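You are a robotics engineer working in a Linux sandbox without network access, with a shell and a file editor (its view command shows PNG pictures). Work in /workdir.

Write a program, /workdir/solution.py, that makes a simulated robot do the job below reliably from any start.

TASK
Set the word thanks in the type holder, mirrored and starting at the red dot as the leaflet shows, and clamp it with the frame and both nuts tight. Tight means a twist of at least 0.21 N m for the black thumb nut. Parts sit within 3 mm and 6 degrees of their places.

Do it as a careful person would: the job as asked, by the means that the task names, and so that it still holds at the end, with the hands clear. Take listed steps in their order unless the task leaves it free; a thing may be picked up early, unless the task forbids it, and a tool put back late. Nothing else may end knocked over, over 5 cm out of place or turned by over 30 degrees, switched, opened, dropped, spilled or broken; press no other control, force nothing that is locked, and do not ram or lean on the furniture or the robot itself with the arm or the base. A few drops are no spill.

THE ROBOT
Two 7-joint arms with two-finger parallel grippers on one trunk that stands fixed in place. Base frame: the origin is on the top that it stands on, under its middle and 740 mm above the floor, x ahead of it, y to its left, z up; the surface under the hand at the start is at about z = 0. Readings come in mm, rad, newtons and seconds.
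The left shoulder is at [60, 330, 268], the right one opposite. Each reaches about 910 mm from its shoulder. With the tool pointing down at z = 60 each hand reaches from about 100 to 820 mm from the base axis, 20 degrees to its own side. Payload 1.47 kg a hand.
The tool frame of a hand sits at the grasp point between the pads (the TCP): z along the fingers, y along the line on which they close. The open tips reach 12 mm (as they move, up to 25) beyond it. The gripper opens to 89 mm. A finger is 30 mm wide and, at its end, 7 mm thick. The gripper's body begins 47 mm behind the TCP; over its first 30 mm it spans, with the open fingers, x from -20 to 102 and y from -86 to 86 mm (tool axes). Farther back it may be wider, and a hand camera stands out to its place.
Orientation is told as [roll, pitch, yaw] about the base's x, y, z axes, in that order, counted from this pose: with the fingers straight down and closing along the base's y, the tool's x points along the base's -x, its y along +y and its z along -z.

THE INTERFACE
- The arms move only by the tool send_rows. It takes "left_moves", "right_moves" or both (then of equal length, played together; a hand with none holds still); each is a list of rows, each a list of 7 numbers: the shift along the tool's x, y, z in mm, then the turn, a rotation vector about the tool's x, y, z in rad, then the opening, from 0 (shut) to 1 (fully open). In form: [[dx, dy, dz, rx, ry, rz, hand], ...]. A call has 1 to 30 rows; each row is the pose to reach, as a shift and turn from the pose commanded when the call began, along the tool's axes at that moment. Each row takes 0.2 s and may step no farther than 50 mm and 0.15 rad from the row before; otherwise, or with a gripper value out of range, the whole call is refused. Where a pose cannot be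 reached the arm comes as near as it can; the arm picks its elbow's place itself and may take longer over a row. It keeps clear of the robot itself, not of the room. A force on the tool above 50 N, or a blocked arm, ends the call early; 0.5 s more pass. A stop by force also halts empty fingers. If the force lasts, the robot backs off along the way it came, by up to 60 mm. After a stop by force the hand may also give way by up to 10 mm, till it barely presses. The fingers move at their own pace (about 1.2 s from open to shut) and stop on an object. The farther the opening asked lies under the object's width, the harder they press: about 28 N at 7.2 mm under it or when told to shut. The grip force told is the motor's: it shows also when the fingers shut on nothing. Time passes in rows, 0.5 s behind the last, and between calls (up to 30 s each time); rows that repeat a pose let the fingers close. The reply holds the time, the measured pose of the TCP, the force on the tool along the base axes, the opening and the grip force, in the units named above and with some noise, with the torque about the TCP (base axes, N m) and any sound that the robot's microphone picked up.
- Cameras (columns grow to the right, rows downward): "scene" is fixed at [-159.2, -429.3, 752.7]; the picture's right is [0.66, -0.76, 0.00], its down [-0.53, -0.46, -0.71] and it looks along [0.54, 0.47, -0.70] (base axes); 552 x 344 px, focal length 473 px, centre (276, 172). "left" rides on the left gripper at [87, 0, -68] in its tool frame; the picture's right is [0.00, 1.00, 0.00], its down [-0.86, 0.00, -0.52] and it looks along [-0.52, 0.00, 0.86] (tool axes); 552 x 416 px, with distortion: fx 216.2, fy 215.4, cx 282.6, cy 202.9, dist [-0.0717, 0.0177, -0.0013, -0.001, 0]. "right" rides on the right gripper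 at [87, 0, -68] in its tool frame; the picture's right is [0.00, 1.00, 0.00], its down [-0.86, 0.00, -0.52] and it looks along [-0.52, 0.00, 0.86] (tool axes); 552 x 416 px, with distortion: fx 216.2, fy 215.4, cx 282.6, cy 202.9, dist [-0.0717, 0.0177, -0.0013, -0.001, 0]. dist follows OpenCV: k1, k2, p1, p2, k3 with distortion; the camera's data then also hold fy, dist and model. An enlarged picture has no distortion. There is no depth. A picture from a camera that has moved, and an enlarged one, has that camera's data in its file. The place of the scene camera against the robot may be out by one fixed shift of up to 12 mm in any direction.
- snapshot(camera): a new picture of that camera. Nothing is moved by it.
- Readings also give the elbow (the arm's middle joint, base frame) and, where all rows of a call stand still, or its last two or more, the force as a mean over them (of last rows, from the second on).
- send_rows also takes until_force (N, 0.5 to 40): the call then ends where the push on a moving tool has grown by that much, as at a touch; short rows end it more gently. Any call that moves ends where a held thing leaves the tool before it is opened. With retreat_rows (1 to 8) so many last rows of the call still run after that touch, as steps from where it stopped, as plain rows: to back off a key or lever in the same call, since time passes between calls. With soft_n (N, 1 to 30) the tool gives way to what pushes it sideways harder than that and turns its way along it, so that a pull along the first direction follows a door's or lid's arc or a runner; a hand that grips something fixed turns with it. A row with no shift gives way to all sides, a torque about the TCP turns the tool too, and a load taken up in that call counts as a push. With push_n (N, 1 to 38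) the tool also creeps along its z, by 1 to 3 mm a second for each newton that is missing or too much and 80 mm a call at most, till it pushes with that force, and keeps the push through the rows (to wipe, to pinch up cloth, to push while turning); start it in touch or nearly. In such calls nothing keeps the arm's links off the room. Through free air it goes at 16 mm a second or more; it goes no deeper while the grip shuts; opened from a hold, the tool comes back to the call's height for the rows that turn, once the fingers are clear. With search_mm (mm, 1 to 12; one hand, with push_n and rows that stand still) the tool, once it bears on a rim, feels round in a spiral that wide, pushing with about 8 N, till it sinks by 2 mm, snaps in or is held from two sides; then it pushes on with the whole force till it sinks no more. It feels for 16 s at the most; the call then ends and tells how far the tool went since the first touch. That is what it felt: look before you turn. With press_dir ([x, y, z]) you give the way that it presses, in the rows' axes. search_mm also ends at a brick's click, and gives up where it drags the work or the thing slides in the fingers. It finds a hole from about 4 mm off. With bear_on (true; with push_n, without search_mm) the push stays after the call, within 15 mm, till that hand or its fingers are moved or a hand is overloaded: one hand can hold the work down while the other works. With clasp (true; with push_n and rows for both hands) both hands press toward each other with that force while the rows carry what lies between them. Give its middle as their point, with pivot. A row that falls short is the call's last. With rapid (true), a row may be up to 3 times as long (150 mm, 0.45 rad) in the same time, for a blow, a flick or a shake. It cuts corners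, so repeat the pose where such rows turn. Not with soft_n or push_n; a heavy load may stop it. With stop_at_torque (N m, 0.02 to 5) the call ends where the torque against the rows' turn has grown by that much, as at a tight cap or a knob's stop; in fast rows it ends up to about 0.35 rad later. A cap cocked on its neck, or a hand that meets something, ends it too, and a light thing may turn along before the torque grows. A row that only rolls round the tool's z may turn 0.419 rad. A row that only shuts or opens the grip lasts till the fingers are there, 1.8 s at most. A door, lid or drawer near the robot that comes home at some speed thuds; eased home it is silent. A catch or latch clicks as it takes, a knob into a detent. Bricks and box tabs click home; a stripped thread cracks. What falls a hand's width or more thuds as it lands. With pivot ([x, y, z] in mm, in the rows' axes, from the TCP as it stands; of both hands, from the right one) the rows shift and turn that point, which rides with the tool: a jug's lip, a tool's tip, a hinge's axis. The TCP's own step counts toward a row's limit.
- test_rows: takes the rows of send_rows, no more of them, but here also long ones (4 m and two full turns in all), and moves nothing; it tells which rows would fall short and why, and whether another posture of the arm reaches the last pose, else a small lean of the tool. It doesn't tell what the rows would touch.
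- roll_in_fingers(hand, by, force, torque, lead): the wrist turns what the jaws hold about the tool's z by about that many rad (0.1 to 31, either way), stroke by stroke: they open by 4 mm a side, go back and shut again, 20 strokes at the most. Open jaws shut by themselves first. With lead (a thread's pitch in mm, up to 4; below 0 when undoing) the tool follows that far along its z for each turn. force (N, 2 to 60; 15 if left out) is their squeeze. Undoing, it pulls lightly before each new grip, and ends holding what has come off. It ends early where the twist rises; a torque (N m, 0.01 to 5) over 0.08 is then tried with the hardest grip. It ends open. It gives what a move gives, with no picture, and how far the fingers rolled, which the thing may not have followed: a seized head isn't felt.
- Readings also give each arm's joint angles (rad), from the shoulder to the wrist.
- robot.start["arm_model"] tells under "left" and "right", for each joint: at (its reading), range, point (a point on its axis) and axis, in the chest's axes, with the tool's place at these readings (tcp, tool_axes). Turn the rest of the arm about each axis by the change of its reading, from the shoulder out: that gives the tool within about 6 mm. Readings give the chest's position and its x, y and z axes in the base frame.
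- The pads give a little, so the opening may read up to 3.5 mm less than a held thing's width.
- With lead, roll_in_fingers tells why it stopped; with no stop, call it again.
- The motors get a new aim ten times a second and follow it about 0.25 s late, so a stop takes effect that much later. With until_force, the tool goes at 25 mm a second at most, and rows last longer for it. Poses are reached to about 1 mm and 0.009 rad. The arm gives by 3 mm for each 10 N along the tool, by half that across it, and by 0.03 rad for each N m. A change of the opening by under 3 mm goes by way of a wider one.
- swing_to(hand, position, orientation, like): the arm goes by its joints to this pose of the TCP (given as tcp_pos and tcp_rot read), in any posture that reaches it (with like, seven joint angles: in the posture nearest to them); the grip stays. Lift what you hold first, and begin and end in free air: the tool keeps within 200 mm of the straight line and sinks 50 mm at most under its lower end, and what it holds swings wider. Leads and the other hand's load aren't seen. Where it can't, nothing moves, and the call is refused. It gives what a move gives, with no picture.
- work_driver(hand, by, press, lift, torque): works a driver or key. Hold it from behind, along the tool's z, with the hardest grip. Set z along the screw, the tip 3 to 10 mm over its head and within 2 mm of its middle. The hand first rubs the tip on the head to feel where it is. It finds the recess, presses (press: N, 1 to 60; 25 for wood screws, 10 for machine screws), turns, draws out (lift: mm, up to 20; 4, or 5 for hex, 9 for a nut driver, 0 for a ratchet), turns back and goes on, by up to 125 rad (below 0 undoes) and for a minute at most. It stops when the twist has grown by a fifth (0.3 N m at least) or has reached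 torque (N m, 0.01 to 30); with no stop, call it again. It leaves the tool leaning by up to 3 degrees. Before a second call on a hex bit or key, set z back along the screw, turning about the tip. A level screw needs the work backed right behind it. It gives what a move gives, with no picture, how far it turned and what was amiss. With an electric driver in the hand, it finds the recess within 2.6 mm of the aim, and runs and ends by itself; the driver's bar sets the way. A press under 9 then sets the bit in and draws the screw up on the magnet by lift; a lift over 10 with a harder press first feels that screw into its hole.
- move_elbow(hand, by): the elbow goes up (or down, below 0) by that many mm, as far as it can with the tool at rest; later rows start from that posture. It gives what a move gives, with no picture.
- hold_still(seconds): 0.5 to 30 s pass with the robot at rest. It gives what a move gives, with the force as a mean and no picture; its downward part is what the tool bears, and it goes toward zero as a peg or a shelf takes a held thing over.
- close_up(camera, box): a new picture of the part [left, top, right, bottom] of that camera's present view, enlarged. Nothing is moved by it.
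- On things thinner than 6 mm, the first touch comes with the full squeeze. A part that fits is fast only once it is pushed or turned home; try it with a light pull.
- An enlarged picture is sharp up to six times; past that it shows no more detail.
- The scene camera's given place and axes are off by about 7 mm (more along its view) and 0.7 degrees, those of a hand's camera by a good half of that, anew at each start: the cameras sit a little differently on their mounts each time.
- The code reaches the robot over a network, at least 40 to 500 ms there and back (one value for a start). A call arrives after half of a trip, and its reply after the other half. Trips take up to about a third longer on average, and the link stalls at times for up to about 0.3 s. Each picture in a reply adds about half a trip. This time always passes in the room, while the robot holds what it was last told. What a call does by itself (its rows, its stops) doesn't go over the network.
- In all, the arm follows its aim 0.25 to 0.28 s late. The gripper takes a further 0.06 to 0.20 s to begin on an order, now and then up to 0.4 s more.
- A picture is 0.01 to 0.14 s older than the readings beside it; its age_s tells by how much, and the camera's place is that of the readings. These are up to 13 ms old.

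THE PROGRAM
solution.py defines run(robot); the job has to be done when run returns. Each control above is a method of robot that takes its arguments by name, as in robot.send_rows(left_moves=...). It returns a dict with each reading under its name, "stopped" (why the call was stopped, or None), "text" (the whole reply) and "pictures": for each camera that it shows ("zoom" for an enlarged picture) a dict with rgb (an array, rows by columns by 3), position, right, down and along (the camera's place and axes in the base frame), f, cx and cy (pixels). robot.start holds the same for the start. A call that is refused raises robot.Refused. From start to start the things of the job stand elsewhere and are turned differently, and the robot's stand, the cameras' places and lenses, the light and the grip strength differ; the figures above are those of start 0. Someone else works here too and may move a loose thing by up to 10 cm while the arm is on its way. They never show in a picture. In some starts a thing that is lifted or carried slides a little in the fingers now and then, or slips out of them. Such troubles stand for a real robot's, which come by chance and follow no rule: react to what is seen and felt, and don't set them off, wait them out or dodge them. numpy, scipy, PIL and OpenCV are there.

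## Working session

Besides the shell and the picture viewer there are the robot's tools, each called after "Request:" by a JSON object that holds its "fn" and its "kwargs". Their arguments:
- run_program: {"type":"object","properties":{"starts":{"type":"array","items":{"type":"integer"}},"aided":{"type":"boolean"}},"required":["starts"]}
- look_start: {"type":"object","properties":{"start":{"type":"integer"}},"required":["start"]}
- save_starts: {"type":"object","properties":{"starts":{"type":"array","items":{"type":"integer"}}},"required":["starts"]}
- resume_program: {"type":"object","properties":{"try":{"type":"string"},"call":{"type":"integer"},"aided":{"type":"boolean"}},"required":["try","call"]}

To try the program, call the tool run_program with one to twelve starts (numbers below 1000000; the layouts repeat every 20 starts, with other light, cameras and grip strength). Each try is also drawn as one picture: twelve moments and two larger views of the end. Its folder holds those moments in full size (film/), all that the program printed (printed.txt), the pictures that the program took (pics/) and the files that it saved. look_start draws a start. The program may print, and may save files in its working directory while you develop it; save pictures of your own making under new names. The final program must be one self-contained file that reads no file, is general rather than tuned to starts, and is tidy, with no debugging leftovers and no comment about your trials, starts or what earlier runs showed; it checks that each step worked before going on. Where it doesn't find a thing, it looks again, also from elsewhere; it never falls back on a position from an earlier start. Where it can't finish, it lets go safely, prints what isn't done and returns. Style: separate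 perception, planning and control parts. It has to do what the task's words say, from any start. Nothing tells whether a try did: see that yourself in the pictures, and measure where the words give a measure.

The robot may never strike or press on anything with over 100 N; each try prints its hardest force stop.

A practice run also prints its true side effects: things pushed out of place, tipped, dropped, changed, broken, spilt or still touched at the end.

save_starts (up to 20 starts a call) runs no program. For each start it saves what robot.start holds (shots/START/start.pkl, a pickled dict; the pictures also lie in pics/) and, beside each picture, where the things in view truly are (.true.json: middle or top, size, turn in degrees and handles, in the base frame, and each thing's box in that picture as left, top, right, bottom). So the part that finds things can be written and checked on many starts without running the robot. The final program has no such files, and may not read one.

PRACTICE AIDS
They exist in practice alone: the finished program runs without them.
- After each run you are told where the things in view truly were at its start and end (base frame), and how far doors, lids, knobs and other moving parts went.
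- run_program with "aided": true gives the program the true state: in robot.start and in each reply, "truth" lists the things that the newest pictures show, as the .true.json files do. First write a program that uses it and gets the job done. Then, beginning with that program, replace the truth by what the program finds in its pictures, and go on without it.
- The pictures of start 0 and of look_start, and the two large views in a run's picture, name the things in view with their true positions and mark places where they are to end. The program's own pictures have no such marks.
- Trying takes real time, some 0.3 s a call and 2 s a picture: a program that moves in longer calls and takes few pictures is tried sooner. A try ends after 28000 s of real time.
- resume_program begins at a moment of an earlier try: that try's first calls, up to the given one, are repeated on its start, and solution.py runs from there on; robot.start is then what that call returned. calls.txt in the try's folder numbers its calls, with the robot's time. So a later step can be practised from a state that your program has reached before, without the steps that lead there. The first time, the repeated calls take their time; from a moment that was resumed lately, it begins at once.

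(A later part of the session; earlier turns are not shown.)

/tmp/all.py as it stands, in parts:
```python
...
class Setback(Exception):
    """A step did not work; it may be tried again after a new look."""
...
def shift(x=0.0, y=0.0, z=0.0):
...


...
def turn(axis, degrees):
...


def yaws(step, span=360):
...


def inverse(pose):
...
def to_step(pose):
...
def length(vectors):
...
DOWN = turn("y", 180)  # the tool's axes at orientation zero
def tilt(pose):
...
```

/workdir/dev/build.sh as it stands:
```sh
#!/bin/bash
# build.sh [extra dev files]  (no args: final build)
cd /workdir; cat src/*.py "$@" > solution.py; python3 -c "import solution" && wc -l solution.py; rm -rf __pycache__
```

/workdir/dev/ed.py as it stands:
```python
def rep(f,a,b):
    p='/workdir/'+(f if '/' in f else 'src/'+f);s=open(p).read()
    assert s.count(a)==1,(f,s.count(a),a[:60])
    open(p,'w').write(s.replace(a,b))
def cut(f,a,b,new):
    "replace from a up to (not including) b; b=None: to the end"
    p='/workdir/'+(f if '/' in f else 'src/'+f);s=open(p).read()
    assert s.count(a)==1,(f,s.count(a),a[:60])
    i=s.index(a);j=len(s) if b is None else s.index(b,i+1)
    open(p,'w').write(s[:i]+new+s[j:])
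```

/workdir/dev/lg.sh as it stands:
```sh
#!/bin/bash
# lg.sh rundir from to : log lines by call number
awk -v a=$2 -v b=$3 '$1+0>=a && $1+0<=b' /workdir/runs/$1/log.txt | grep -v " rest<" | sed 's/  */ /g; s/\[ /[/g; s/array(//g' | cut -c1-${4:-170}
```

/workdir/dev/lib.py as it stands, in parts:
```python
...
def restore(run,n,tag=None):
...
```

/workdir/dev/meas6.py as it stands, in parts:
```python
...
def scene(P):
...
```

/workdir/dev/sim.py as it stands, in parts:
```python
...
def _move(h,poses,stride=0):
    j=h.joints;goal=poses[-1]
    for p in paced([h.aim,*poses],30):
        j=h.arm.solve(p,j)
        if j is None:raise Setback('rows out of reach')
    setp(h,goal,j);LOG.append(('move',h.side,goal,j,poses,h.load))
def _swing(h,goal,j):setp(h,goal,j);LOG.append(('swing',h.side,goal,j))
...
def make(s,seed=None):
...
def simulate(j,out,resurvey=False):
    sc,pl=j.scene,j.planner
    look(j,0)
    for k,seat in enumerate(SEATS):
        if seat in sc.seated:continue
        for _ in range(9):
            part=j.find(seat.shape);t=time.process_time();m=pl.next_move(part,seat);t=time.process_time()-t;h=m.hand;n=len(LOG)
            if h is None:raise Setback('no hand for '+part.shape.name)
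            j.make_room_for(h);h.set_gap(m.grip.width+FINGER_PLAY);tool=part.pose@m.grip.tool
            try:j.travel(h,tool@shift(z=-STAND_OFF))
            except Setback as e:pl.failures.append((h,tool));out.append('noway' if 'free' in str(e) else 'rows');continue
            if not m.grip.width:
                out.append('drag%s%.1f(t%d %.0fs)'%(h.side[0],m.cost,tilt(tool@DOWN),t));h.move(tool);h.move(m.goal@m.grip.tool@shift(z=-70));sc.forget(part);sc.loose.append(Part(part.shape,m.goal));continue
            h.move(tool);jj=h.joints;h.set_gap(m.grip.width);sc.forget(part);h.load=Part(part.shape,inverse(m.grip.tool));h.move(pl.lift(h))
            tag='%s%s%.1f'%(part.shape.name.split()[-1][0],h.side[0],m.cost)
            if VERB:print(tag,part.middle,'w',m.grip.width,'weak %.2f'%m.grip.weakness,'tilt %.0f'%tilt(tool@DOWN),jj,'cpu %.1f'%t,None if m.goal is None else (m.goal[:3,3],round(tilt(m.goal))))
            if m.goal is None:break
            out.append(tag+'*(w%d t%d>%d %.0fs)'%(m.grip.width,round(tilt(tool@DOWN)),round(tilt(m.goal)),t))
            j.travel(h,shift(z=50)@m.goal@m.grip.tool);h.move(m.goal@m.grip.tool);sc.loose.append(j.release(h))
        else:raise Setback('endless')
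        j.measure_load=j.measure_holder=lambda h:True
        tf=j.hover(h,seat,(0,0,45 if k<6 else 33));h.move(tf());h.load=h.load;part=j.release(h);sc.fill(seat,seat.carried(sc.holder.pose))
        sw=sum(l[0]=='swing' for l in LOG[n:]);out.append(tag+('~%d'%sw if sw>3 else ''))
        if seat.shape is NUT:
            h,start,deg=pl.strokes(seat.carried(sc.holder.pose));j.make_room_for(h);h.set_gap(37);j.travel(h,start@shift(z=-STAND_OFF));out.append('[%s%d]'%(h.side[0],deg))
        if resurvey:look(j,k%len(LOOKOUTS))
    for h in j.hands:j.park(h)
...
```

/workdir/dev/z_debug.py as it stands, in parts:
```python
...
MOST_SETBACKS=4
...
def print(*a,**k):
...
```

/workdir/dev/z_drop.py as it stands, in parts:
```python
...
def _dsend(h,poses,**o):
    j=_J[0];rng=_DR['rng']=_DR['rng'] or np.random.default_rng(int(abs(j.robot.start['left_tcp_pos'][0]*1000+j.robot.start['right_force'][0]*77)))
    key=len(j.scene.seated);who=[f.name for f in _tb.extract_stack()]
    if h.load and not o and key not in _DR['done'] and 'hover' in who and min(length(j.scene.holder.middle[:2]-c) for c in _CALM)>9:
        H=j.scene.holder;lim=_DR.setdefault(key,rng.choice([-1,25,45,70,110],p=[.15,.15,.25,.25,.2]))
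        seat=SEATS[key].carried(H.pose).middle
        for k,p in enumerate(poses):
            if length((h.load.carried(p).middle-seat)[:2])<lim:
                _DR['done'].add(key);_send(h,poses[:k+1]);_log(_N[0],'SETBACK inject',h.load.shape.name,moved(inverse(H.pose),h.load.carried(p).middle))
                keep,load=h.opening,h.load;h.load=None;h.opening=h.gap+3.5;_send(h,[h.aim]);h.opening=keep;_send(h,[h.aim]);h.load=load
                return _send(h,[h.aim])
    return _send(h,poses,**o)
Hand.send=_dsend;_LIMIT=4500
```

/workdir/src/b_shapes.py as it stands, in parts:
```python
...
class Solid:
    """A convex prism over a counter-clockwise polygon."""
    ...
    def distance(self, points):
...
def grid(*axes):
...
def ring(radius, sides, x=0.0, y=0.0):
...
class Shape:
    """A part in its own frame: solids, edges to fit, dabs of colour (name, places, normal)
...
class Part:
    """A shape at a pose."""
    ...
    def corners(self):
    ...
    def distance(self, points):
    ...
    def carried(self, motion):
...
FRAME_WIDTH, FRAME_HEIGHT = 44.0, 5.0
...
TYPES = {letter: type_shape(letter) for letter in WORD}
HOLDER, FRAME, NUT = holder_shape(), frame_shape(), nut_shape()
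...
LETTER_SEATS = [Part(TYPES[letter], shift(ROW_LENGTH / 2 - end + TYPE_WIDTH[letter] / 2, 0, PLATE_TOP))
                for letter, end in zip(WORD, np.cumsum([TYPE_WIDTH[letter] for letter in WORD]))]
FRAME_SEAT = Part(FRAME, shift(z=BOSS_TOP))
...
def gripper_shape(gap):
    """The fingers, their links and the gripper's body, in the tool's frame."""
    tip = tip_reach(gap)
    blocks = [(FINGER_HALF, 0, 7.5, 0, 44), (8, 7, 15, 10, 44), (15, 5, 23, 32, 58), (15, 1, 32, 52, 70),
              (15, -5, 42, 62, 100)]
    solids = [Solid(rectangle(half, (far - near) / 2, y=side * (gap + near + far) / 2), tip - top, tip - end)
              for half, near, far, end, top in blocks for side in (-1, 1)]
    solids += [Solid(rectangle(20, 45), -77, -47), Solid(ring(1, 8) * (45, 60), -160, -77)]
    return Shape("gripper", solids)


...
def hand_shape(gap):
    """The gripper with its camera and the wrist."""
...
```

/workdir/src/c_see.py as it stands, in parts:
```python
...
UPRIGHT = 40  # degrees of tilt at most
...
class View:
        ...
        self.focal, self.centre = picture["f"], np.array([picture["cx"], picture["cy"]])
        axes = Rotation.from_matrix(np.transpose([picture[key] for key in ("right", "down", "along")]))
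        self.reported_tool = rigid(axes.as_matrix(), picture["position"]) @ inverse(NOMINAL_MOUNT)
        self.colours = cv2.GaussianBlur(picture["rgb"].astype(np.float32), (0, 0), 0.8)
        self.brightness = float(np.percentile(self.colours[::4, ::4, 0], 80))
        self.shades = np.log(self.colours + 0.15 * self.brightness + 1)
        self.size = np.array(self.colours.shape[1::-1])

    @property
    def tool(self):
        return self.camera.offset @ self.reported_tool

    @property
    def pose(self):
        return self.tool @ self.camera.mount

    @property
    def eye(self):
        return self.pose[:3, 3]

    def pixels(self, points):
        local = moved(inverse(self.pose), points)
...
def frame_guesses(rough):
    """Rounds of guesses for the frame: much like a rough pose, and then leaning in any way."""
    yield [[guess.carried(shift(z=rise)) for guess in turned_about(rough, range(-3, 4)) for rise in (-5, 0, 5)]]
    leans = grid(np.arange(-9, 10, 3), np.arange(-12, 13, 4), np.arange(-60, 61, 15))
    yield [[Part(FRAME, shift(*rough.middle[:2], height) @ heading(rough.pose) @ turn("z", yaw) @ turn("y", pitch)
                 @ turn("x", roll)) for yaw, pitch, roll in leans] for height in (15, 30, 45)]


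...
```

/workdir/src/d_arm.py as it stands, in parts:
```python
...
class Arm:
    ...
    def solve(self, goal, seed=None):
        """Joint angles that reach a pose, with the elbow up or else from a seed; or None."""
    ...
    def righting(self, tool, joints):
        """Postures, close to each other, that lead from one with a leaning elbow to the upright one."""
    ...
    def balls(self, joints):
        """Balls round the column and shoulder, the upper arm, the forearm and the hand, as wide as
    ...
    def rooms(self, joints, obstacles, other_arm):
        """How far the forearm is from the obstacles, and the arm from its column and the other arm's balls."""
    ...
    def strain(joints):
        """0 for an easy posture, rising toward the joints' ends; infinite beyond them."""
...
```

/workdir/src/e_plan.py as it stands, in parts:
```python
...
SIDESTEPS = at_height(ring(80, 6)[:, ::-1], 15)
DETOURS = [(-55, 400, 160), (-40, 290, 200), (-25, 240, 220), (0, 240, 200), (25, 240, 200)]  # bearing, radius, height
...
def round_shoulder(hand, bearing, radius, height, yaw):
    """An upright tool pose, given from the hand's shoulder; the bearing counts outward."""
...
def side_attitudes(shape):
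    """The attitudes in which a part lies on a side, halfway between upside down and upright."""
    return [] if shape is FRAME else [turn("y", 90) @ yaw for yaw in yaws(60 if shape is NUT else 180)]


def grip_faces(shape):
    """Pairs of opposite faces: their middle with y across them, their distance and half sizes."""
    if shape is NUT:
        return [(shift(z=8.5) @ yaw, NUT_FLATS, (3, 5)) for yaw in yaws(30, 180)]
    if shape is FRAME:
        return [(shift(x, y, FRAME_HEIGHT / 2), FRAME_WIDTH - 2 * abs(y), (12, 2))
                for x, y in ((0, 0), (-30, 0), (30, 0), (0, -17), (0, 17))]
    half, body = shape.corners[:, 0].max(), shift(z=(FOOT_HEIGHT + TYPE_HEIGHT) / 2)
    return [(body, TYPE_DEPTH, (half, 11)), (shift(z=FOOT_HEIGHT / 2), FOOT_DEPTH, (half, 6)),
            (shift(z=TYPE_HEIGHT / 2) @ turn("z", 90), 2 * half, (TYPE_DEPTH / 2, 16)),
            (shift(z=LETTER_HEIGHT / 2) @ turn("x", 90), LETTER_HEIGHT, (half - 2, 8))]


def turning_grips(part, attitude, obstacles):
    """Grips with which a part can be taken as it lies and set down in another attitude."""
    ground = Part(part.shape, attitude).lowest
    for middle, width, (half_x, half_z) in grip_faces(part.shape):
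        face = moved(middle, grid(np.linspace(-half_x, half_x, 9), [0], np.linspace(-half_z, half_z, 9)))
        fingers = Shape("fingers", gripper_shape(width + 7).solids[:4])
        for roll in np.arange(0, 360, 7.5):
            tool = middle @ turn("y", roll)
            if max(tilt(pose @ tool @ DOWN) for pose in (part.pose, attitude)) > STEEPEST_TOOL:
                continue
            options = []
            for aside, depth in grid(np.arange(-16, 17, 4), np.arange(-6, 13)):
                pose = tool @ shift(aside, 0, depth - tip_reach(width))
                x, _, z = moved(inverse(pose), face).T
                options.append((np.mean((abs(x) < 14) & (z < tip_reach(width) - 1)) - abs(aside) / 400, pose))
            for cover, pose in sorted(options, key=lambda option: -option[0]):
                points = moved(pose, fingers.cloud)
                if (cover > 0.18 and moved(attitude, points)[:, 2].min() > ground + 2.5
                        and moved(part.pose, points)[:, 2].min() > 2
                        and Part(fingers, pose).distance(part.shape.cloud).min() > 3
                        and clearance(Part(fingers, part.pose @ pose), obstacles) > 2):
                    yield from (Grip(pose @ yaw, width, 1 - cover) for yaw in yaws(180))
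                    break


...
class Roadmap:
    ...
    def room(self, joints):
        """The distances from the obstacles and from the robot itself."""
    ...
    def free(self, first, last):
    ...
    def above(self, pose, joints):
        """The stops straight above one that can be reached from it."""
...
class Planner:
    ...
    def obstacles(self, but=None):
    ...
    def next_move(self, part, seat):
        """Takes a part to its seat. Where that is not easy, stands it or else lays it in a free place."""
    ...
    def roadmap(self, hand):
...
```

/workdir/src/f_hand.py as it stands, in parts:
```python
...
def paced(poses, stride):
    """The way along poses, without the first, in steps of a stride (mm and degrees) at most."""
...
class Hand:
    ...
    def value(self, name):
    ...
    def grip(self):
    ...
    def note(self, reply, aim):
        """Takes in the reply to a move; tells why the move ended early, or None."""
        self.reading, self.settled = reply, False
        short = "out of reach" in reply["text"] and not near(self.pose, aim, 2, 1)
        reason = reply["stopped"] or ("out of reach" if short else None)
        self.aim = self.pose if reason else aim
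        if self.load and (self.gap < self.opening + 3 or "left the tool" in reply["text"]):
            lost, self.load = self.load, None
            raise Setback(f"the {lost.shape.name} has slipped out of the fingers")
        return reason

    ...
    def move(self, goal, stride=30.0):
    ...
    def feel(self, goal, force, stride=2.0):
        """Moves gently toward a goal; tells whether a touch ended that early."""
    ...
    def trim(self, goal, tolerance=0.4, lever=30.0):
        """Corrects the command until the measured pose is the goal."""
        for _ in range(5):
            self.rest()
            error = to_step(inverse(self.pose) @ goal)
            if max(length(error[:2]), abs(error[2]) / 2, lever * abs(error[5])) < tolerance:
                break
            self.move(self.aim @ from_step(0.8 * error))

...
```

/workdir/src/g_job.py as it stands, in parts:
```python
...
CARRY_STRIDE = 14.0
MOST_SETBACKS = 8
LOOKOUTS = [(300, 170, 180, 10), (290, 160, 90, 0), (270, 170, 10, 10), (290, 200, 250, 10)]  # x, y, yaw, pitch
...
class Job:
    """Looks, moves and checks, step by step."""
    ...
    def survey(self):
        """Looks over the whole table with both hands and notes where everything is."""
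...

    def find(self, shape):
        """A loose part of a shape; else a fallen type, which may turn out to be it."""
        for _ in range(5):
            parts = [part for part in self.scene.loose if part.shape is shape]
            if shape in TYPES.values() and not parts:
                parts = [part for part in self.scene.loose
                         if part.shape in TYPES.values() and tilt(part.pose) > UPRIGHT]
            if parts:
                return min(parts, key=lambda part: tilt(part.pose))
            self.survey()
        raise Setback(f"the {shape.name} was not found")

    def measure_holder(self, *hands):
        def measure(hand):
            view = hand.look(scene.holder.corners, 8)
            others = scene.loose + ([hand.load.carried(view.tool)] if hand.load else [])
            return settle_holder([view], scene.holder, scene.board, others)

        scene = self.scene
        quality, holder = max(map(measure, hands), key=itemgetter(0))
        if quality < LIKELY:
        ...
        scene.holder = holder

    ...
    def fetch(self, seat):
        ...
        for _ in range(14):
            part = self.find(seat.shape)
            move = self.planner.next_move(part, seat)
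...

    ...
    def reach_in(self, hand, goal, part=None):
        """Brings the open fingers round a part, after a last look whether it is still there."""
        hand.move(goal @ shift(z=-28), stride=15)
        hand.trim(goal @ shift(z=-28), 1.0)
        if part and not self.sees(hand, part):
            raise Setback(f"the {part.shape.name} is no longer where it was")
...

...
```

View /workdir/dev/m.png

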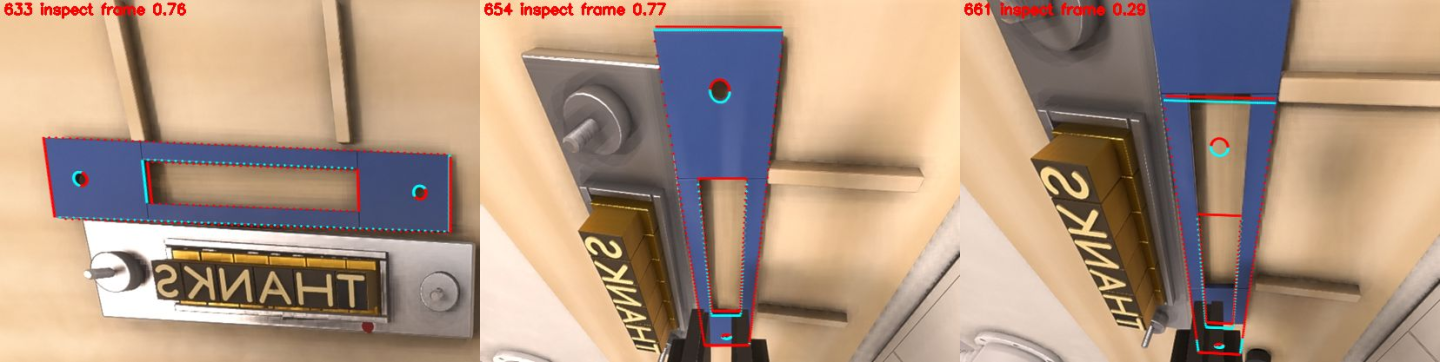

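```bash
cd /workdir; dev/lg.sh 035_start77 570 660 200 | grep -v "find_small\|survey\|park\|trim\|look_in_seat\|measure holder\|right_elbow" | cut -c1-190 | tail -42
```

```text
579 797 follow<travel l [294.2 21.3 71.7] F [0.4 -0.8 -1. ] Tz -0.03 gap 22.1 27.5 
580 799 follow<travel l [245.2 -66.3 71.2] F [-0.1 0.8 -1.1] Tz -0.02 gap 22.1 28.2 
581 801 follow<travel l [176.1 -106.9 82.4] F [-0.4 0.7 -0.7] Tz -0.02 gap 22.1 28.0 
582 802 follow<travel l [160.8 -76.8 110.8] F [0.3 0.9 -1.1] Tz -0.01 gap 22.1 27.9 
582 SETBACK inject letter S [-66.7 -20.5 80.3]
583 TRUTH letter s type [166. -110. 21.] yaw 126.0 tilt 115
583 804 follow<travel l [160.6 -77. 110.8] F [0. -0.6 0.3] Tz 0.03 gap 25.0 0.1 
584 805 follow<travel l [160.5 -77. 110.8] F [0. 0.5 -0.3] Tz -0.01 gap 10.2 0.1 
585 806 follow<travel l [160.6 -77. 110.8] F [0.4 0.3 -0.3] Tz 0.05 gap 10.2 0.0 
585 SETBACK the letter S has slipped out of the fingers
598 SEE inspect frame 0.95 [401.4 -15.9 18. -0. -0. 88.3] tilt 0.0 cpu 0.3 ('err', [0.4, 2.1, -0.5]))
601 PLAN letter S [166.1 -108.1 21.6] right cost 4.00 w 16.5 weak 0.79 tooltilt 13 ([294.6, -126.6, 33.5]), 116) cpu 10.4
604 839 set_gap<approach r [300.3 -170.3 299.8] F [0.2 -0.1 0.8] Tz 0.0 gap 25.9 0.1 
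605 841 travel<approach r [179.8 -86.7 119.1] F [0. -0.3 -0.6] Tz 0.0 gap 25.9 0.1 [0. 2.7 0.5] 
607 SEE inspect letter S 0.81 [176.7 -100.8 27.9 102.8 -56.7 -28.7] tilt 115.3 cpu 0.6 ('err', [-1.3, -0.3, -0.3]))
608 844 move<reach_in r [173.4 -96.3 77.5] F [-0.5 -0.7 0.6] Tz 0.0 gap 25.9 0.1 
612 SEE sees letter S 0.92 moved [0. -0.5 -0.4]
613 849 feel<reach_in r [173.1 -102.1 49. ] F [-0.7 -0.7 -0.7] Tz 0.0 gap 25.9 0.1 
624 859 set_gap<pick r [171.2 -102.7 49. ] F [1.3 -1.5 -0.5] Tz 0.05 gap 16.7 28.0 
625 861 move<pick r [177.8 -92.6 103.3] F [0.4 0.5 -1.6] Tz 0.0 gap 16.7 28.3 
626 864 follow<travel r [241.4 -100.6 77.2] F [-0.8 0.3 -1.5] Tz 0.03 gap 16.7 27.5 
627 865 follow<travel r [293.8 -121.5 76.8] F [-0.1 -0.2 -0.9] Tz 0.0 gap 16.7 27.9 
629 SEE measure_load letter S 0.86 [9.6 0. 19.1 -96.6 96.6 -46.5] tilt 128.7 cpu 0.4 ('err', [-0.5, 0.7, -0.5]))
630 868 move<set_down r [293.8 -121.7 76.1] F [0.2 -0.4 -2.2] Tz 0.0 gap 16.7 27.9 
631 869 feel<put_down r [293.6 -121.1 58.4] F [-0.6 -0.2 -0.6] Tz -0.02 gap 16.6 27.9 
632 871 feel<put_down r [293.7 -121.1 53.7] F [-0.8 -0.7 0.6] Tz 0.01 gap 16.6 28.0 stopped in row 7 (right hand): touch
633 TRUTH letter s type [286. -120. 23.] yaw 36.0 tilt 103
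633 872 set_gap<release r [293.7 -121.1 53.7] F [0.3 0.2 0.1] Tz -0.01 gap 28.1 0.0 
634 874 move<release r [307. -129.1 122.4] F [0.4 -1.3 0.6] Tz -0.03 gap 28.1 0.1 
636 SEE inspect letter S 0.73 [296.4 -132.6 26.2 38.8 -118.6 -95.1] tilt 102.4 cpu 0.5 ('err', [0.5, 0.7, -0.4]))
636 PLAN letter S [286.5 -119.3 22.6] right cost 2.68 w 16.5 weak 0.65 tooltilt 57 ([403.2, -216.9, 8. ]), 0) cpu 1.8
637 880 follow<travel r [254.8 -112. 98.8] F [-0.8 -0.4 0.1] Tz -0.03 gap 28.1 0.1 
638 882 follow<travel r [242. -78.1 104.3] F [-0.1 -0.7 0. ] Tz 0.01 gap 28.1 0.1 
639 883 follow<travel r [239.5 -57.2 77.1] F [-0.6 -0.1 -0.9] Tz -0.02 gap 28.1 0.1 
641 SEE inspect letter S 0.76 [296.6 -132.7 27.3 40.1 -121.3 -94.2] tilt 104.6 cpu 0.5 ('err', [1. , 0.7, 0. ]))
642 886 move<reach_in r [258.5 -80.8 57.5] F [-4.3 2. 12.4] Tz 0.22 gap 28.1 0.1 
650 SETBACK the right hand's move ended early (stopped in row 1 (right hand): the force on the tool passed its limit at 54 N (the readings are from after the stop); the commanded pose is now
651 895 move<let_go r [236.8 -49.9 81. ] F [-0.1 0.2 0.4] Tz -0.01 gap 28.1 0.0 stops so far: 1, the hardest at 54 N
652 899 follow<travel r [301.9 -208.9 172.1] F [-0.4 -0.5 -0.4] Tz 0.01 gap 28.1 0.0 stops so far: 1, the hardest at 54 N
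653 901 follow<travel r [296.3 -326.9 203.7] F [0.6 -0.5 0.8] Tz 0.0 gap 28.1 0.1 stops so far: 1, the hardest at 54 N
656 906 follow<travel r [255.4 -474.6 214.8] F [0.1 -0.9 -0.7] Tz 0.03 gap 28.1 0.1 stops so far: 1, the hardest at 54 N
658 908 follow<travel r [216.4 -519.1 220.6] F [-0.5 -0.2 0.7] Tz 0.02 gap 28.1 0.1 stops so far: 1, the hardest at 54 N
```

```bash
cd /workdir; awk '$1+0>=642 && $1+0<=650' runs/035_start77/log.txt | sed 's/  */ /g' | cut -c1-130; cd dev; cat > t1.py <<'E'
from lib import *
j,S=restore('035_start77',650,'ended');sc,pl=j.scene,j.planner;h=j.hands[1]
print(to_step(h.aim@DOWN),h.aim[:3,:3])
H=hand_shape(28)
for k,s in enumerate(H.solids):
    b=Part(Shape('x',[s]),h.aim);print(k,s.corners.min(0),s.corners.max(0),'low %.1f'%b.lowest,[(o.shape.name,round(o.distance(b.cloud).min(),1),round(b.distance(o.cloud).min(),1)) for o in pl.obstacles() if o.shape.name in('holder','stand','board')])
print(h.arm.rooms(h.joints,pl.obstacles(),j.hands[0].arm.balls(j.hands[0].joints)),h.value('wrist_torque'))
E
python3 t1.py; ls ../runs/035_start77 ../runs/035_start77/film; grep -n "^64[2-9]" ../runs/035_start77/calls.txt | cut -c1-200
```

```text
642 886 move<reach_in r [258.5 -80.8 57.5] F [-4.3 2. 12.4] Tz 0.22 gap 28.1 0.1 
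643 887 rest<trim r [258.8 -80.9 57.2] F [-5.2 2.9 10.7] Tz 0.17 gap 28.1 0.0 
644 888 move<trim r [259.2 -80.5 57.2] F [-8.6 2.3 23.5] Tz 0.45 gap 28.1 0.0 
645 889 rest<trim r [259.3 -80.5 57. ] F [-7.8 3. 21. ] Tz 0.37 gap 28.1 0.1 
646 890 move<trim r [259.5 -80.4 57.2] F [-12.1 2. 33. ] Tz 0.66 gap 28.1 0.0 
647 891 rest<trim r [259.6 -80.5 57.1] F [-11.4 3.6 32. ] Tz 0.62 gap 28.1 0.0 
648 891 move<trim r [260. -80.6 57.1] F [-14.6 3.6 41.7] Tz 0.92 gap 28.1 0.1 
649 892 rest<trim r [260.2 -80.6 57. ] F [-14.9 5. 41. ] Tz 0.88 gap 28.1 0.1 
650 893 move<trim r [260.6 -80.2 57.4] F [1.6 1.1 2.6] Tz -0.09 gap 28.1 0.1 stops so far: 1, the hardest at 54 N | stopped in row
650 SETBACK the right hand's move ended early (stopped in row 1 (right hand): the force on the tool passed its limit at 54 N (the 
[260.6  -80.2   57.4   -1.07   0.52   2.  ] [[ 0.33 -0.8   0.51]
 [-0.45 -0.6  -0.66]
 [ 0.83 -0.01 -0.56]]
0 [-16.   -21.5  -19.59] [ 16.   -14.    24.41] low 30.7 [('board', np.float64(22.7), np.float64(16.8)), ('stand', np.float64(166.7), np.float64(124.3)), ('holder', np.float64(56.3), np.float64(50.3))]
1 [-16.    14.   -19.59] [16.   21.5  24.41] low 30.2 [('board', np.float64(22.2), np.float64(16.7)), ('stand', np.float64(138.3), np.float64(111.2)), ('holder', np.float64(45.1), np.float64(43.4))]
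2 [ -8.   -29.   -19.59] [  8.   -21.    14.41] low 43.0 [('board', np.float64(35.0), np.float64(25.8)), ('stand', np.float64(174.9), np.float64(125.9)), ('holder', np.float64(62.7), np.float64(53.0))]
3 [ -8.    21.   -19.59] [ 8.   29.   14.41] low 42.3 [('board', np.float64(34.3), np.float64(24.7)), ('stand', np.float64(134.9), np.float64(115.6)), ('holder', np.float64(46.9), np.float64(47.6))]
4 [-15.   -37.   -33.59] [ 15.   -19.    -7.59] low 49.4 [('board', np.float64(41.4), np.float64(29.8)), ('stand', np.float64(163.9), np.float64(119.1)), ('holder', np.float64(47.3), np.float64(44.8))]
5 [-15.    19.   -33.59] [15.   37.   -7.59] low 48.7 [('board', np.float64(40.7), np.float64(29.3)), ('stand', np.float64(119.2), np.float64(103.0)), ('holder', np.float64(38.1), np.float64(34.7))]
6 [-15.   -46.   -45.59] [ 15.   -15.   -27.59] low 60.5 [('board', np.float64(52.5), np.float64(38.6)), ('stand', np.float64(154.7), np.float64(109.2)), ('holder', np.float64(45.1), np.float64(41.3))]
7 [-15.    15.   -45.59] [ 15.    46.   -27.59] low 59.7 [('board', np.float64(51.7), np.float64(37.1)), ('stand', np.float64(105.9), np.float64(96.0)), ('holder', np.float64(35.7), np.float64(34.2))]
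8 [-15.   -56.   -75.59] [ 15.    -9.   -37.59] low 66.0 [('board', np.float64(58.0), np.float64(42.5)), ('stand', np.float64(134.7), np.float64(91.6)), ('holder', np.float64(33.2), np.float64(38.2))]
9 [-15.     9.   -75.59] [ 15.    56.   -37.59] low 65.2 [('board', np.float64(57.2), np.float64(41.0)), ('stand', np.float64(82.8), np.float64(69.9)), ('holder', np.float64(23.2), np.float64(34.2))]
10 [-20. -45. -77.] [ 20.  45. -47.] low 66.4 [('board', np.float64(58.4), np.float64(42.4)), ('stand', np.float64(89.2), np.float64(68.5)), ('holder', np.float64(23.5), np.float64(29.2))]
11 [ -41.57  -55.43 -160.  ] [ 41.57  55.43 -77.  ] low 65.5 [('board', np.float64(57.5), np.float64(42.1)), ('stand', np.float64(39.9), np.float64(36.0)), ('holder', np.float64(11.5), np.float64(12.8))]
12 [  42.  -23. -105.] [114.  23. -72.] low 132.1 [('board', np.float64(124.1), np.float64(88.9)), ('stand', np.float64(112.9), np.float64(75.4)), ('holder', np.float64(78.0), np.float64(87.1))]
13 [100. -23. -72.] [106.  23. -55.] low 170.8 [('board', np.float64(162.8), np.float64(116.8)), ('stand', np.float64(148.5), np.float64(128.4)), ('holder', np.float64(116.7), np.float64(145.1))]
14 [ -44.35  -44.35 -310.  ] [  44.35   44.35 -160.  ] low 109.6 [('board', np.float64(101.5), np.float64(74.2)), ('stand', np.float64(34.1), np.float64(42.1)), ('holder', np.float64(55.5), np.float64(47.3))]
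[47.79 88.37] [0.05, 0.07, -0.09]
../runs/035_start77:
calls.txt
film
film.png
log.txt
pics
printed.txt
seen.pkl
solution.py
states.pkl
views.pkl

../runs/035_start77/film:
00_0s.png
01_37s.png
02_76s.png
03_99s.png
04_158s.png
05_220s.png
06_309s.png
07_428s.png
08_594s.png
09_696s.png
10_815s.png
11_908s.png
642:642 886.0 s send_rows
643:643 887.1 s hold_still
644:644 887.8 s send_rows
645:645 888.9 s hold_still
646:646 889.6 s send_rows
647:647 890.7 s hold_still
648:648 891.4 s send_rows
649:649 892.5 s hold_still
```

```bash
cd /workdir; python3 - <<'E'
exec(open('/workdir/dev/ed.py').read())
rep('b_shapes.py',"Solid(ring(1, 8) * (45, 60), -160, -77)","Solid(ring(59, 12), -160, -77)")
rep('f_hand.py',"""    @property
    def bodies(self):""","""    @property
    def touching(self):
        return length(np.array(self.value("force"))) > 7

    @property
    def bodies(self):""")
rep('f_hand.py',"""        \"\"\"Corrects the command until the measured pose is the goal.\"\"\"""","""        \"\"\"Corrects the command until the measured pose is the goal, or something is in the way.\"\"\"""")
rep('f_hand.py',"""            if max(length(error[:2]), abs(error[2]) / 2, lever * abs(error[5])) < tolerance:""",
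"""            if self.touching or max(length(error[:2]), abs(error[2]) / 2, lever * abs(error[5])) < tolerance:""")
rep('g_job.py',"""        hand.move(goal @ shift(z=-28), stride=15)
        hand.trim(goal @ shift(z=-28), 1.0)
""","""        if hand.feel(goal @ shift(z=-28), 8, stride=5):
            raise Setback("the hand met something on its way")
        hand.trim(goal @ shift(z=-28), 1.0)
""")
rep('g_job.py',"MOST_SETBACKS = 8","MOST_SETBACKS = 14")
cut('g_job.py',"    def find(self, shape):","    def measure_holder(",'''    def find(self, seat):
        """The loose part for a seat, or a fallen type that may turn out to be it. One in the seat's way comes first."""
        def may_fit(part):
            fallen_type = part.shape in TYPES.values() and tilt(part.pose) > UPRIGHT
            return part.shape is seat.shape or fallen_type and seat in LETTER_SEATS

        def rank(part):
            distance = length(part.middle - seat.carried(self.scene.holder.pose).middle)
            return distance > 50, part.shape is not seat.shape, tilt(part.pose)

        for _ in range(5):
            if parts := list(filter(may_fit, self.scene.loose)):
                return min(parts, key=rank)
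            self.survey()
        raise Setback(f"the {seat.shape.name} was not found")

''')
rep('g_job.py',"part = self.find(seat.shape)","part = self.find(seat)")
rep('dev/sim.py',"j.find(seat.shape)","j.find(seat)")
rep('c_see.py',"np.arange(-60, 61, 15))","np.arange(-70, 71, 14))")
rep('e_plan.py',"""    \"\"\"The attitudes in which a part lies on a side, halfway between upside down and upright.\"\"\"
    return [] if shape is FRAME else [turn("y", 90) @ yaw for yaw in yaws(60 if shape is NUT else 180)]
""","""    \"\"\"The attitudes halfway to upright: a small part lies on a side, the frame leans so that it sinks flat.\"\"\"
    if shape is FRAME:
        return [turn("x", -40), turn("x", 40)]
    return [turn("y", 90) @ yaw for yaw in yaws(60 if shape is NUT else 180)]
""")
rep('e_plan.py',"""        return [(shift(x, y, FRAME_HEIGHT / 2), FRAME_WIDTH - 2 * abs(y), (12, 2))
                for x, y in ((0, 0), (-30, 0), (30, 0), (0, -17), (0, 17))]
""","""        return ([(shift(x, y, FRAME_HEIGHT / 2), FRAME_WIDTH - 2 * abs(y), (12, 2))
                 for x, y in grid((0, -30, 30), (0, -17, 17))]
                + [(shift(x, y, FRAME_HEIGHT / 2) @ turn("x", 90), FRAME_HEIGHT, (12, 10))
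                   for x, y in grid((-81, 81), (-12, 12))])
""")
rep('e_plan.py',"""    ground = Part(part.shape, attitude).lowest
""","""    ground = Part(part.shape, attitude).lowest + (1 if part.shape is FRAME else 2.5)
""")
rep('e_plan.py',"[:, 2].min() > ground + 2.5","[:, 2].min() > ground")
E
cd dev; cat > t1.py <<'E'
from lib import *
import time
for run,n in[('035_start62',635),('035_start62',733),('035_start61',593),('035_start63',647),('035_start68',514),('035_start71',703),('035_start71',765),('035_start71',779)]:
    j,S=restore(run,n,'plan');sc,pl=j.scene,j.planner;part=S['part'];t=time.time()
    print(run,n,to_step(inverse(sc.holder.pose)@part.pose),round(tilt(part.pose)),[len(list(turning_grips(part,a,pl.obstacles(part)))) for a in [np.eye(4)]+side_attitudes(FRAME)])
    t=time.time()
    try:m=pl.next_move(part,FRAME_SEAT);print('  ',m.cost,m.hand.side,m.grip.width,m.grip.weakness,m.grip.tool[:3,3],'tilt',tilt(part.pose@m.grip.tool@DOWN),m.goal[:3,3],tilt(m.goal),time.time()-t)
    except Setback as e:print('  ',e)
E
python3 t1.py
```

```text
035_start62 635 [-14.78  53.5    6.33  -0.05  -0.25  -3.11] 9 [4, 10, 0]
   1.9498375258017975 left 10.0 0.5555555555555556 [ 30.  -17.   25.9] tilt 9.443115314627459 [359.55 171.48   8.  ] 0.0 1.8169686794281006
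035_start62 733 [-12.44  51.73   3.07   0.01   0.29   3.12] 11 [0, 0, 0]
   no hand can reach the frame where it is
035_start61 593 [ 10.02 -17.42  32.59   1.18   0.     0.01] 68 [0, 0, 46]
   2.4953868080700428 left 5.0 0.47444444444444445 [69.   24.21  2.5 ] tilt 22.278688590472903 [260.06 149.82  22.14] 40.00000000000001 4.910261869430542
035_start63 647 [-3.52 17.57 33.18  0.02  1.73  2.62] 67 [0, 0, 48]
   1.8790342361691323 left 5.0 0.6049382716049383 [74.48 36.35  2.5 ] tilt 27.65336944871156 [281.76 192.76  22.14] 40.00000000000001 7.4989333152771
035_start68 514 [-17.54 -17.57  32.58   1.19   0.02   0.02] 68 [0, 0, 16]
   2.003705746605881 left 5.0 0.7777777777777778 [-81.    42.21   2.5 ] tilt 22.053583604105526 [320.58 -74.66  22.14] 40.00000000000001 8.886708736419678
035_start71 703 [ 5.49 21.15 28.42 -0.06 -1.56 -2.64] 61 [6, 0, 74]
   2.490912930399806 right 10.0 0.5555555555555556 [30.  17.  25.9] tilt 61.15865438856837 [ 343.88 -110.36    8.  ] 0.0 1.5207924842834473
035_start71 765 [ 6.02 27.36 16.03  0.01  1.2   2.9 ] 45 [0, 0, 0]
   4.184069415652961 right 0 0.0 [-23.82   0.    30.72] tilt 48.03660924969332 [ 299.04 -119.94   24.14] 44.736478083400144 10.258921146392822
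035_start71 779 [ 7.65 63.67 -0.19 -0.   -0.   -3.08] 0 [6, 6, 0]
   2.08660149244463 right 10.0 0.7777777777777778 [ 30.  -17.   26.9] tilt 8.537736462515939e-07 [246.76  71.21   8.  ] 0.0 2.5761818885803223
```

```bash
cd /workdir; python3 - <<'E'
exec(open('/workdir/dev/ed.py').read())
rep('f_hand.py',"self.gap < self.opening + 3 or","self.gap < max(1, self.opening + 3) or")
E
cd dev; (timeout 560 python3 sim.py 19 5 12 3 7 11 2 > /tmp/s0.txt 2>&1 & timeout 560 python3 sim.py 18 13 14 6 17 15 16 > /tmp/s1.txt 2>&1; wait); cat /tmp/s0.txt /tmp/s1.txt
```

```text
19 Tr1.0~4 Hl2.4*(w24 t37>0 3s) Hr0.9 Ar1.7*(w22 t22>0 3s) Ar0.7 Nl2.2*(w21 t30>0 3s) FAIL no free way for the left hand 67s
5 Tl1.0 Hr1.0 Al0.7 Nl1.5 Kl0.6 Sl0.9 fl1.1 nr2.7 [r60] nr0.7 [r150] 69s
12 Tl0.4 Hr0.6 Ar0.9 Nl2.0*(w21 t10>0 3s) Nl0.5 Kl1.2 Sl1.9*(w22 t23>0 4s) Sl0.7 fl0.9 nr1.0 [l150] nr1.0 [r120] 75s
3 Tr0.6~5 Hl0.9~5 Ar0.8~6 Nr3.5*(w22 t31>0 1s) Nr0.7 Kr1.1 Sr1.3 fr0.8 nr1.2 [r150] nr2.3 [l150] 95s
7 Tl0.4 Hl0.8 Al0.5 Nl1.3 Kl0.5 Sl3.0*(w32 t30>90 8s) Sl2.5*(w22 t38>0 1s) Sl0.4 fr0.8 nr0.7 [r150] nr0.9 [l150] 55s
11 Tl0.5 Hl0.9 Ar0.7~4 Nl1.5 Kl1.0 Sr0.8~4 fr0.7 nl1.3 [l120] nr0.8~4 [r150] 48s
2 Tl0.4 Hl0.8 Ar0.9~4 Nl1.4~4 Kl0.5 Sl0.8 fr0.9 nr0.6 [r150] nr1.8 [l150] 47s
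18 Tl0.6~4 Hl1.3 Ar1.7*(w22 t23>0 3s) Ar0.5 Nl2.8*(w21 t45>0 3s) Nr0.8 Kr0.9 dragl4.6(t44 5s) Sl3.4*(w22 t39>0 2s) Sl0.7 fl0.8 nl1.0 [l150] nl1.3 [l150] 146s
13 Tl0.9 Hr0.8 Ar1.1 Nr0.7 Kr1.5 Sl1.6 fl0.8 nr1.8 [r90] nr0.8 [l150] 67s
14 Tl0.5 Hl1.0 Ar2.6*(w35 t0>90 7s) Ar2.1*(w22 t30>0 2s) Al0.7 Nr1.5 Kl0.7 Sr2.8*(w32 t1>90 8s) Sr2.4*(w22 t45>0 1s) Sr1.2 fr1.1 nr1.2 [l90] nl1.5 [l150] 95s
6 Tl0.9 noway noway Hl2.8*(w32 t1>90 10s) Hl2.3*(w22 t45>0 2s) Hl0.7 Ar1.7~4 Nl0.9~5 Kl0.5 Sl0.9 fl0.7 nr1.0~4 [r120] nr0.7 [r150] 94s
17 Tl0.3 Hl0.7 Al0.7 Nr1.7*(w22 t30>0 3s) Nr0.5 Kl1.6 Sl1.6 fl0.8 nl1.1 [l150] nl1.5 [l120] 50s
15 Tl0.5 Hr0.5~5 Ar1.8 Nl1.2~5 Kl0.4 Sl2.2*(w16 t30>0 3s) Sl0.6 fl0.7 nr0.7~5 [r150] nr1.6*(w27 t11>0 9s) nr0.9 [l150] 68s
```

```bash
cd /workdir/dev; cat > t2.py <<'E'
import sys;sys.argv=['x']
from sim import *
import pickle
j=make(19);out=[]
G=[]
_t=Job.travel
def tr(s,h,g):G.append((h,g));return _t(s,h,g)
Job.travel=tr
try:simulate(j,out)
except Setback as e:print(e)
h,goal=G[-1];rm=j.planner.roadmap(h)
print(to_step(h.aim@DOWN),h.joints,rm.room(h.joints));print(to_step(goal@DOWN),h.arm.solve(goal),rm.room(h.arm.solve(goal)))
for nm,(p,jj) in(('start',(h.aim,h.joints)),('goal',(goal,h.arm.solve(goal)))):
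    for pose,q in rm.above(p,jj):print(nm,pose[:3,3],q,rm.room(q),h.arm.strain(q))
S=rm.above(h.aim,h.joints)
det=[round_shoulder(h,*d,y) for d in DETOURS for y in(90,180,270)]+[shift(*st)@p for p in(h.aim,goal) for st in SIDESTEPS]
E=rm.above(goal,h.arm.solve(goal))
for d in det:
    q=h.arm.solve(d)
    if q is None:print(d[:3,3],None);continue
    print(d[:3,3],q,rm.room(q),h.arm.strain(q),[int(rm.free(s[1],q)) for s in S],[int(rm.free(q,e[1])) for e in E])
E
python3 t2.py
```

```text
no free way for the left hand
[ 293.56 -110.     81.02   -1.39    0.      2.82] [ 2.73  1.4  -1.31  2.29  0.86  0.53  0.98] [-45.    17.73]
[217.35 517.7  220.    -0.    -0.    -1.75] [-0.87 -0.83  0.    2.73  0.    1.24  0.52] [30.   98.08]
start [ 293.56 -110.     81.02] [ 2.73  1.4  -1.31  2.29  0.86  0.53  0.98] [-45.    17.73] 0.0
start [ 293.56 -110.    110.  ] [ 2.75  1.38 -1.38  2.3   0.82  0.57  0.95] [-46.09  16.56] 0.0
goal [217.35 517.7  220.  ] [-0.87 -0.83  0.    2.73  0.    1.24  0.52] [30.   98.08] 0.005462731645720761
goal [217.35 517.7  270.  ] [-0.87 -0.83 -0.    2.59  0.    1.39  0.52] [ 30.   124.44] 0.0
[289.3    2.36 160.  ] [ 0.96 -0.14  0.    2.4   0.    0.88 -1.57] [ 30.   148.64] 0.0 [0, 0] [0, 0]
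[289.3    2.36 160.  ] [ 0.96 -0.14  0.    2.4   0.    0.88  0.  ] [ 30.   148.63] 0.0 [0, 0] [0, 0]
[289.3    2.36 160.  ] [ 0.96 -0.14  0.    2.4   0.    0.88  1.57] [ 30.   148.64] 0.0 [0, 0] [0, 0]
[282.02 143.62 200.  ] [ 0.7  -0.61  0.    2.67  0.    1.09 -1.57] [ 30.   110.88] 0.0 [0, 0] [0, 0]
[282.02 143.62 200.  ] [ 0.7  -0.61  0.    2.67  0.    1.09  0.  ] [ 30.   110.87] 0.0 [0, 0] [0, 0]
[282.02 143.62 200.  ] [ 0.7  -0.61  0.    2.67  0.    1.09  1.57] [ 30.   110.88] 0.0 [0, 0] [0, 0]
[277.38 228.6  220.  ] [ 0.44 -0.85  0.    2.74  0.    1.25 -1.57] [30.   95.75] 0.010307759798855464 [0, 0] [0, 0]
[277.38 228.6  220.  ] [ 0.44 -0.85  0.    2.74  0.    1.25  0.  ] [30.   95.74] 0.010324459940734158 [0, 0] [0, 0]
[277.38 228.6  220.  ] [ 0.44 -0.85  0.    2.74  0.    1.25  1.57] [30.   95.75] 0.010307758573325273 [0, 0] [0, 0]
[299.87 330.02 200.  ] [ 0.   -0.84  0.    2.79  0.    1.19 -1.57] [30.   84.86] 0.05322556685865225 [0, 0] [0, 0]
[299.87 330.02 200.  ] [ 0.   -0.84  0.    2.79  0.    1.19  0.  ] [30.   84.85] 0.05326561766739385 [0, 0] [0, 0]
[299.87 330.02 200.  ] [ 0.   -0.84  0.    2.79  0.    1.19  1.57] [30.   84.86] 0.053225564645757846 [0, 0] [1, 1]
[277.38 431.45 200.  ] [-0.44 -0.84  0.    2.79  0.    1.19 -1.57] [30.   84.86] 0.053225566859593294 [0, 0] [0, 0]
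[277.38 431.45 200.  ] [-0.44 -0.84  0.    2.79  0.    1.19  0.  ] [ 5.01 84.85] 0.053265617667395904 [0, 0] [0, 0]
[277.38 431.45 200.  ] [-0.44 -0.84  0.    2.79  0.    1.19  1.57] [30.   84.86] 0.05322556464386039 [0, 0] [1, 1]
[333.56 -40.72  96.02] [ 1.23  0.17  0.    2.44 -1.46  0.85  2.45] [30.   95.95] 0.11036742054383494 [0, 0] [0, 0]
[ 373.56 -110.     96.02] [ 1.2   0.36  0.    2.17 -1.42  0.85  2.34] [27.21 38.29] 0.038130971763909054 [0, 0] [0, 0]
[ 333.56 -179.28   96.02] [ 1.34  0.5   0.    1.95 -1.26  0.94  2.27] [ 30.   -37.98] 0.002783505999304004 [0, 0] [0, 0]
[ 253.56 -179.28   96.02] [ 1.51  0.47  0.    1.99 -1.16  1.04  2.33] [ 13.22 -21.92] 0.0021947376645904257 [0, 0] [0, 0]
[ 213.56 -110.     96.02] [ 1.59  0.29  0.    2.25 -1.15  1.05  2.44] [-13.07  53.31] 0.0560733975280682 [0, 0] [0, 0]
[253.56 -40.72  96.02] [ 1.46  0.12  0.    2.49 -1.29  0.96  2.49] [-19.36 103.98] 0.10819951617982186 [0, 0] [1, 0]
[257.35 586.99 235.  ] [-0.92 -0.51  0.    2.5   0.    1.15  0.48] [ 30.  137.8] 0.0 [0, 0] [1, 1]
[297.35 517.7  235.  ] [-0.67 -0.59  0.    2.55  0.    1.18  0.73] [ 12.61 129.73] 0.0 [0, 0] [1, 1]
[257.35 448.42 235.  ] [-0.54 -0.9   0.    2.72  0.    1.32  0.86] [ 30.   100.02] 0.0025877515206348956 [0, 0] [1, 1]
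[177.35 448.42 235.  ] [-0.79 -1.21  0.    2.83  0.    1.52  0.61] [30.   43.09] 0.10132716470739941 [0, 0] [1, 1]
[137.35 517.7  235.  ] [-1.18 -1.03  0.    2.77  0.    1.4   0.22] [24.68 88.98] 0.03305515995677457 [0, 0] [1, 1]
[177.35 586.99 235.  ] [-1.14 -0.67  0.    2.6   0.    1.21  0.25] [ 30.   122.52] 0.0 [0, 0] [1, 1]
```

```bash
cd /workdir/dev; python3 - <<'E'
exec(open('/workdir/dev/ed.py').read())
rep('dev/sim.py',"""    for p in paced([h.aim,*poses],30):
        j=h.arm.solve(p,j)
        if j is None:raise Setback('rows out of reach')
""","""    W=paced([h.aim,*poses],30)
    for k,p in enumerate(W):
        j=h.arm.solve(p,j)
        if j is None:raise Setback('rows out of reach')
        if k%8==7 or k==len(W)-1:j=([j]+h.arm.righting(p,j))[-1]
""")
rep('dev/z_drop.py',"if h.load and not o and key not in","if h.load and not o and key>=_FIRST and key not in")
rep('dev/z_drop.py',"Hand.send=_dsend;","Hand.send=_dsend;_FIRST=6;MOST_SETBACKS=6;")
rep('dev/z_drop.py',"p=[.15,.15,.25,.25,.2]","p=[0,.3,.3,.25,.15]")
E
(timeout 560 python3 sim.py 19 > /tmp/s0.txt 2>&1 & timeout 560 python3 sim.py 107 > /tmp/s1.txt 2>&1; wait); cat /tmp/s0.txt /tmp/s1.txt; cd ..; dev/build.sh dev/z_debug.py dev/z_drop.py
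```

```text
19 Tr1.0~4 Hl2.4*(w24 t37>0 4s) Hr0.9 Ar1.7*(w22 t22>0 4s) Ar0.7 Nl2.2*(w21 t30>0 3s) Nr0.8 Kl1.8*(w22 t23>0 3s) Kl0.8 dragl4.4(t45 3s) Sl2.8*(w16 t38>0 3s) Sr0.8 fl1.0~5 nr1.1~4 [r150] nl2.2~6 [r60] 160s
107 Tl1.9*(w22 t30>0 3s) Tl1.2 Hr2.1*(w22 t30>0 4s) Hl0.9 Ar1.3~5 Nl1.2~7 Kl2.1*(w22 t23>0 3s) Kl0.7 Sr1.1~7 fl0.9~7 nl1.8 [l150] nr1.2~5 [r120] 146s
2230 solution.py
```

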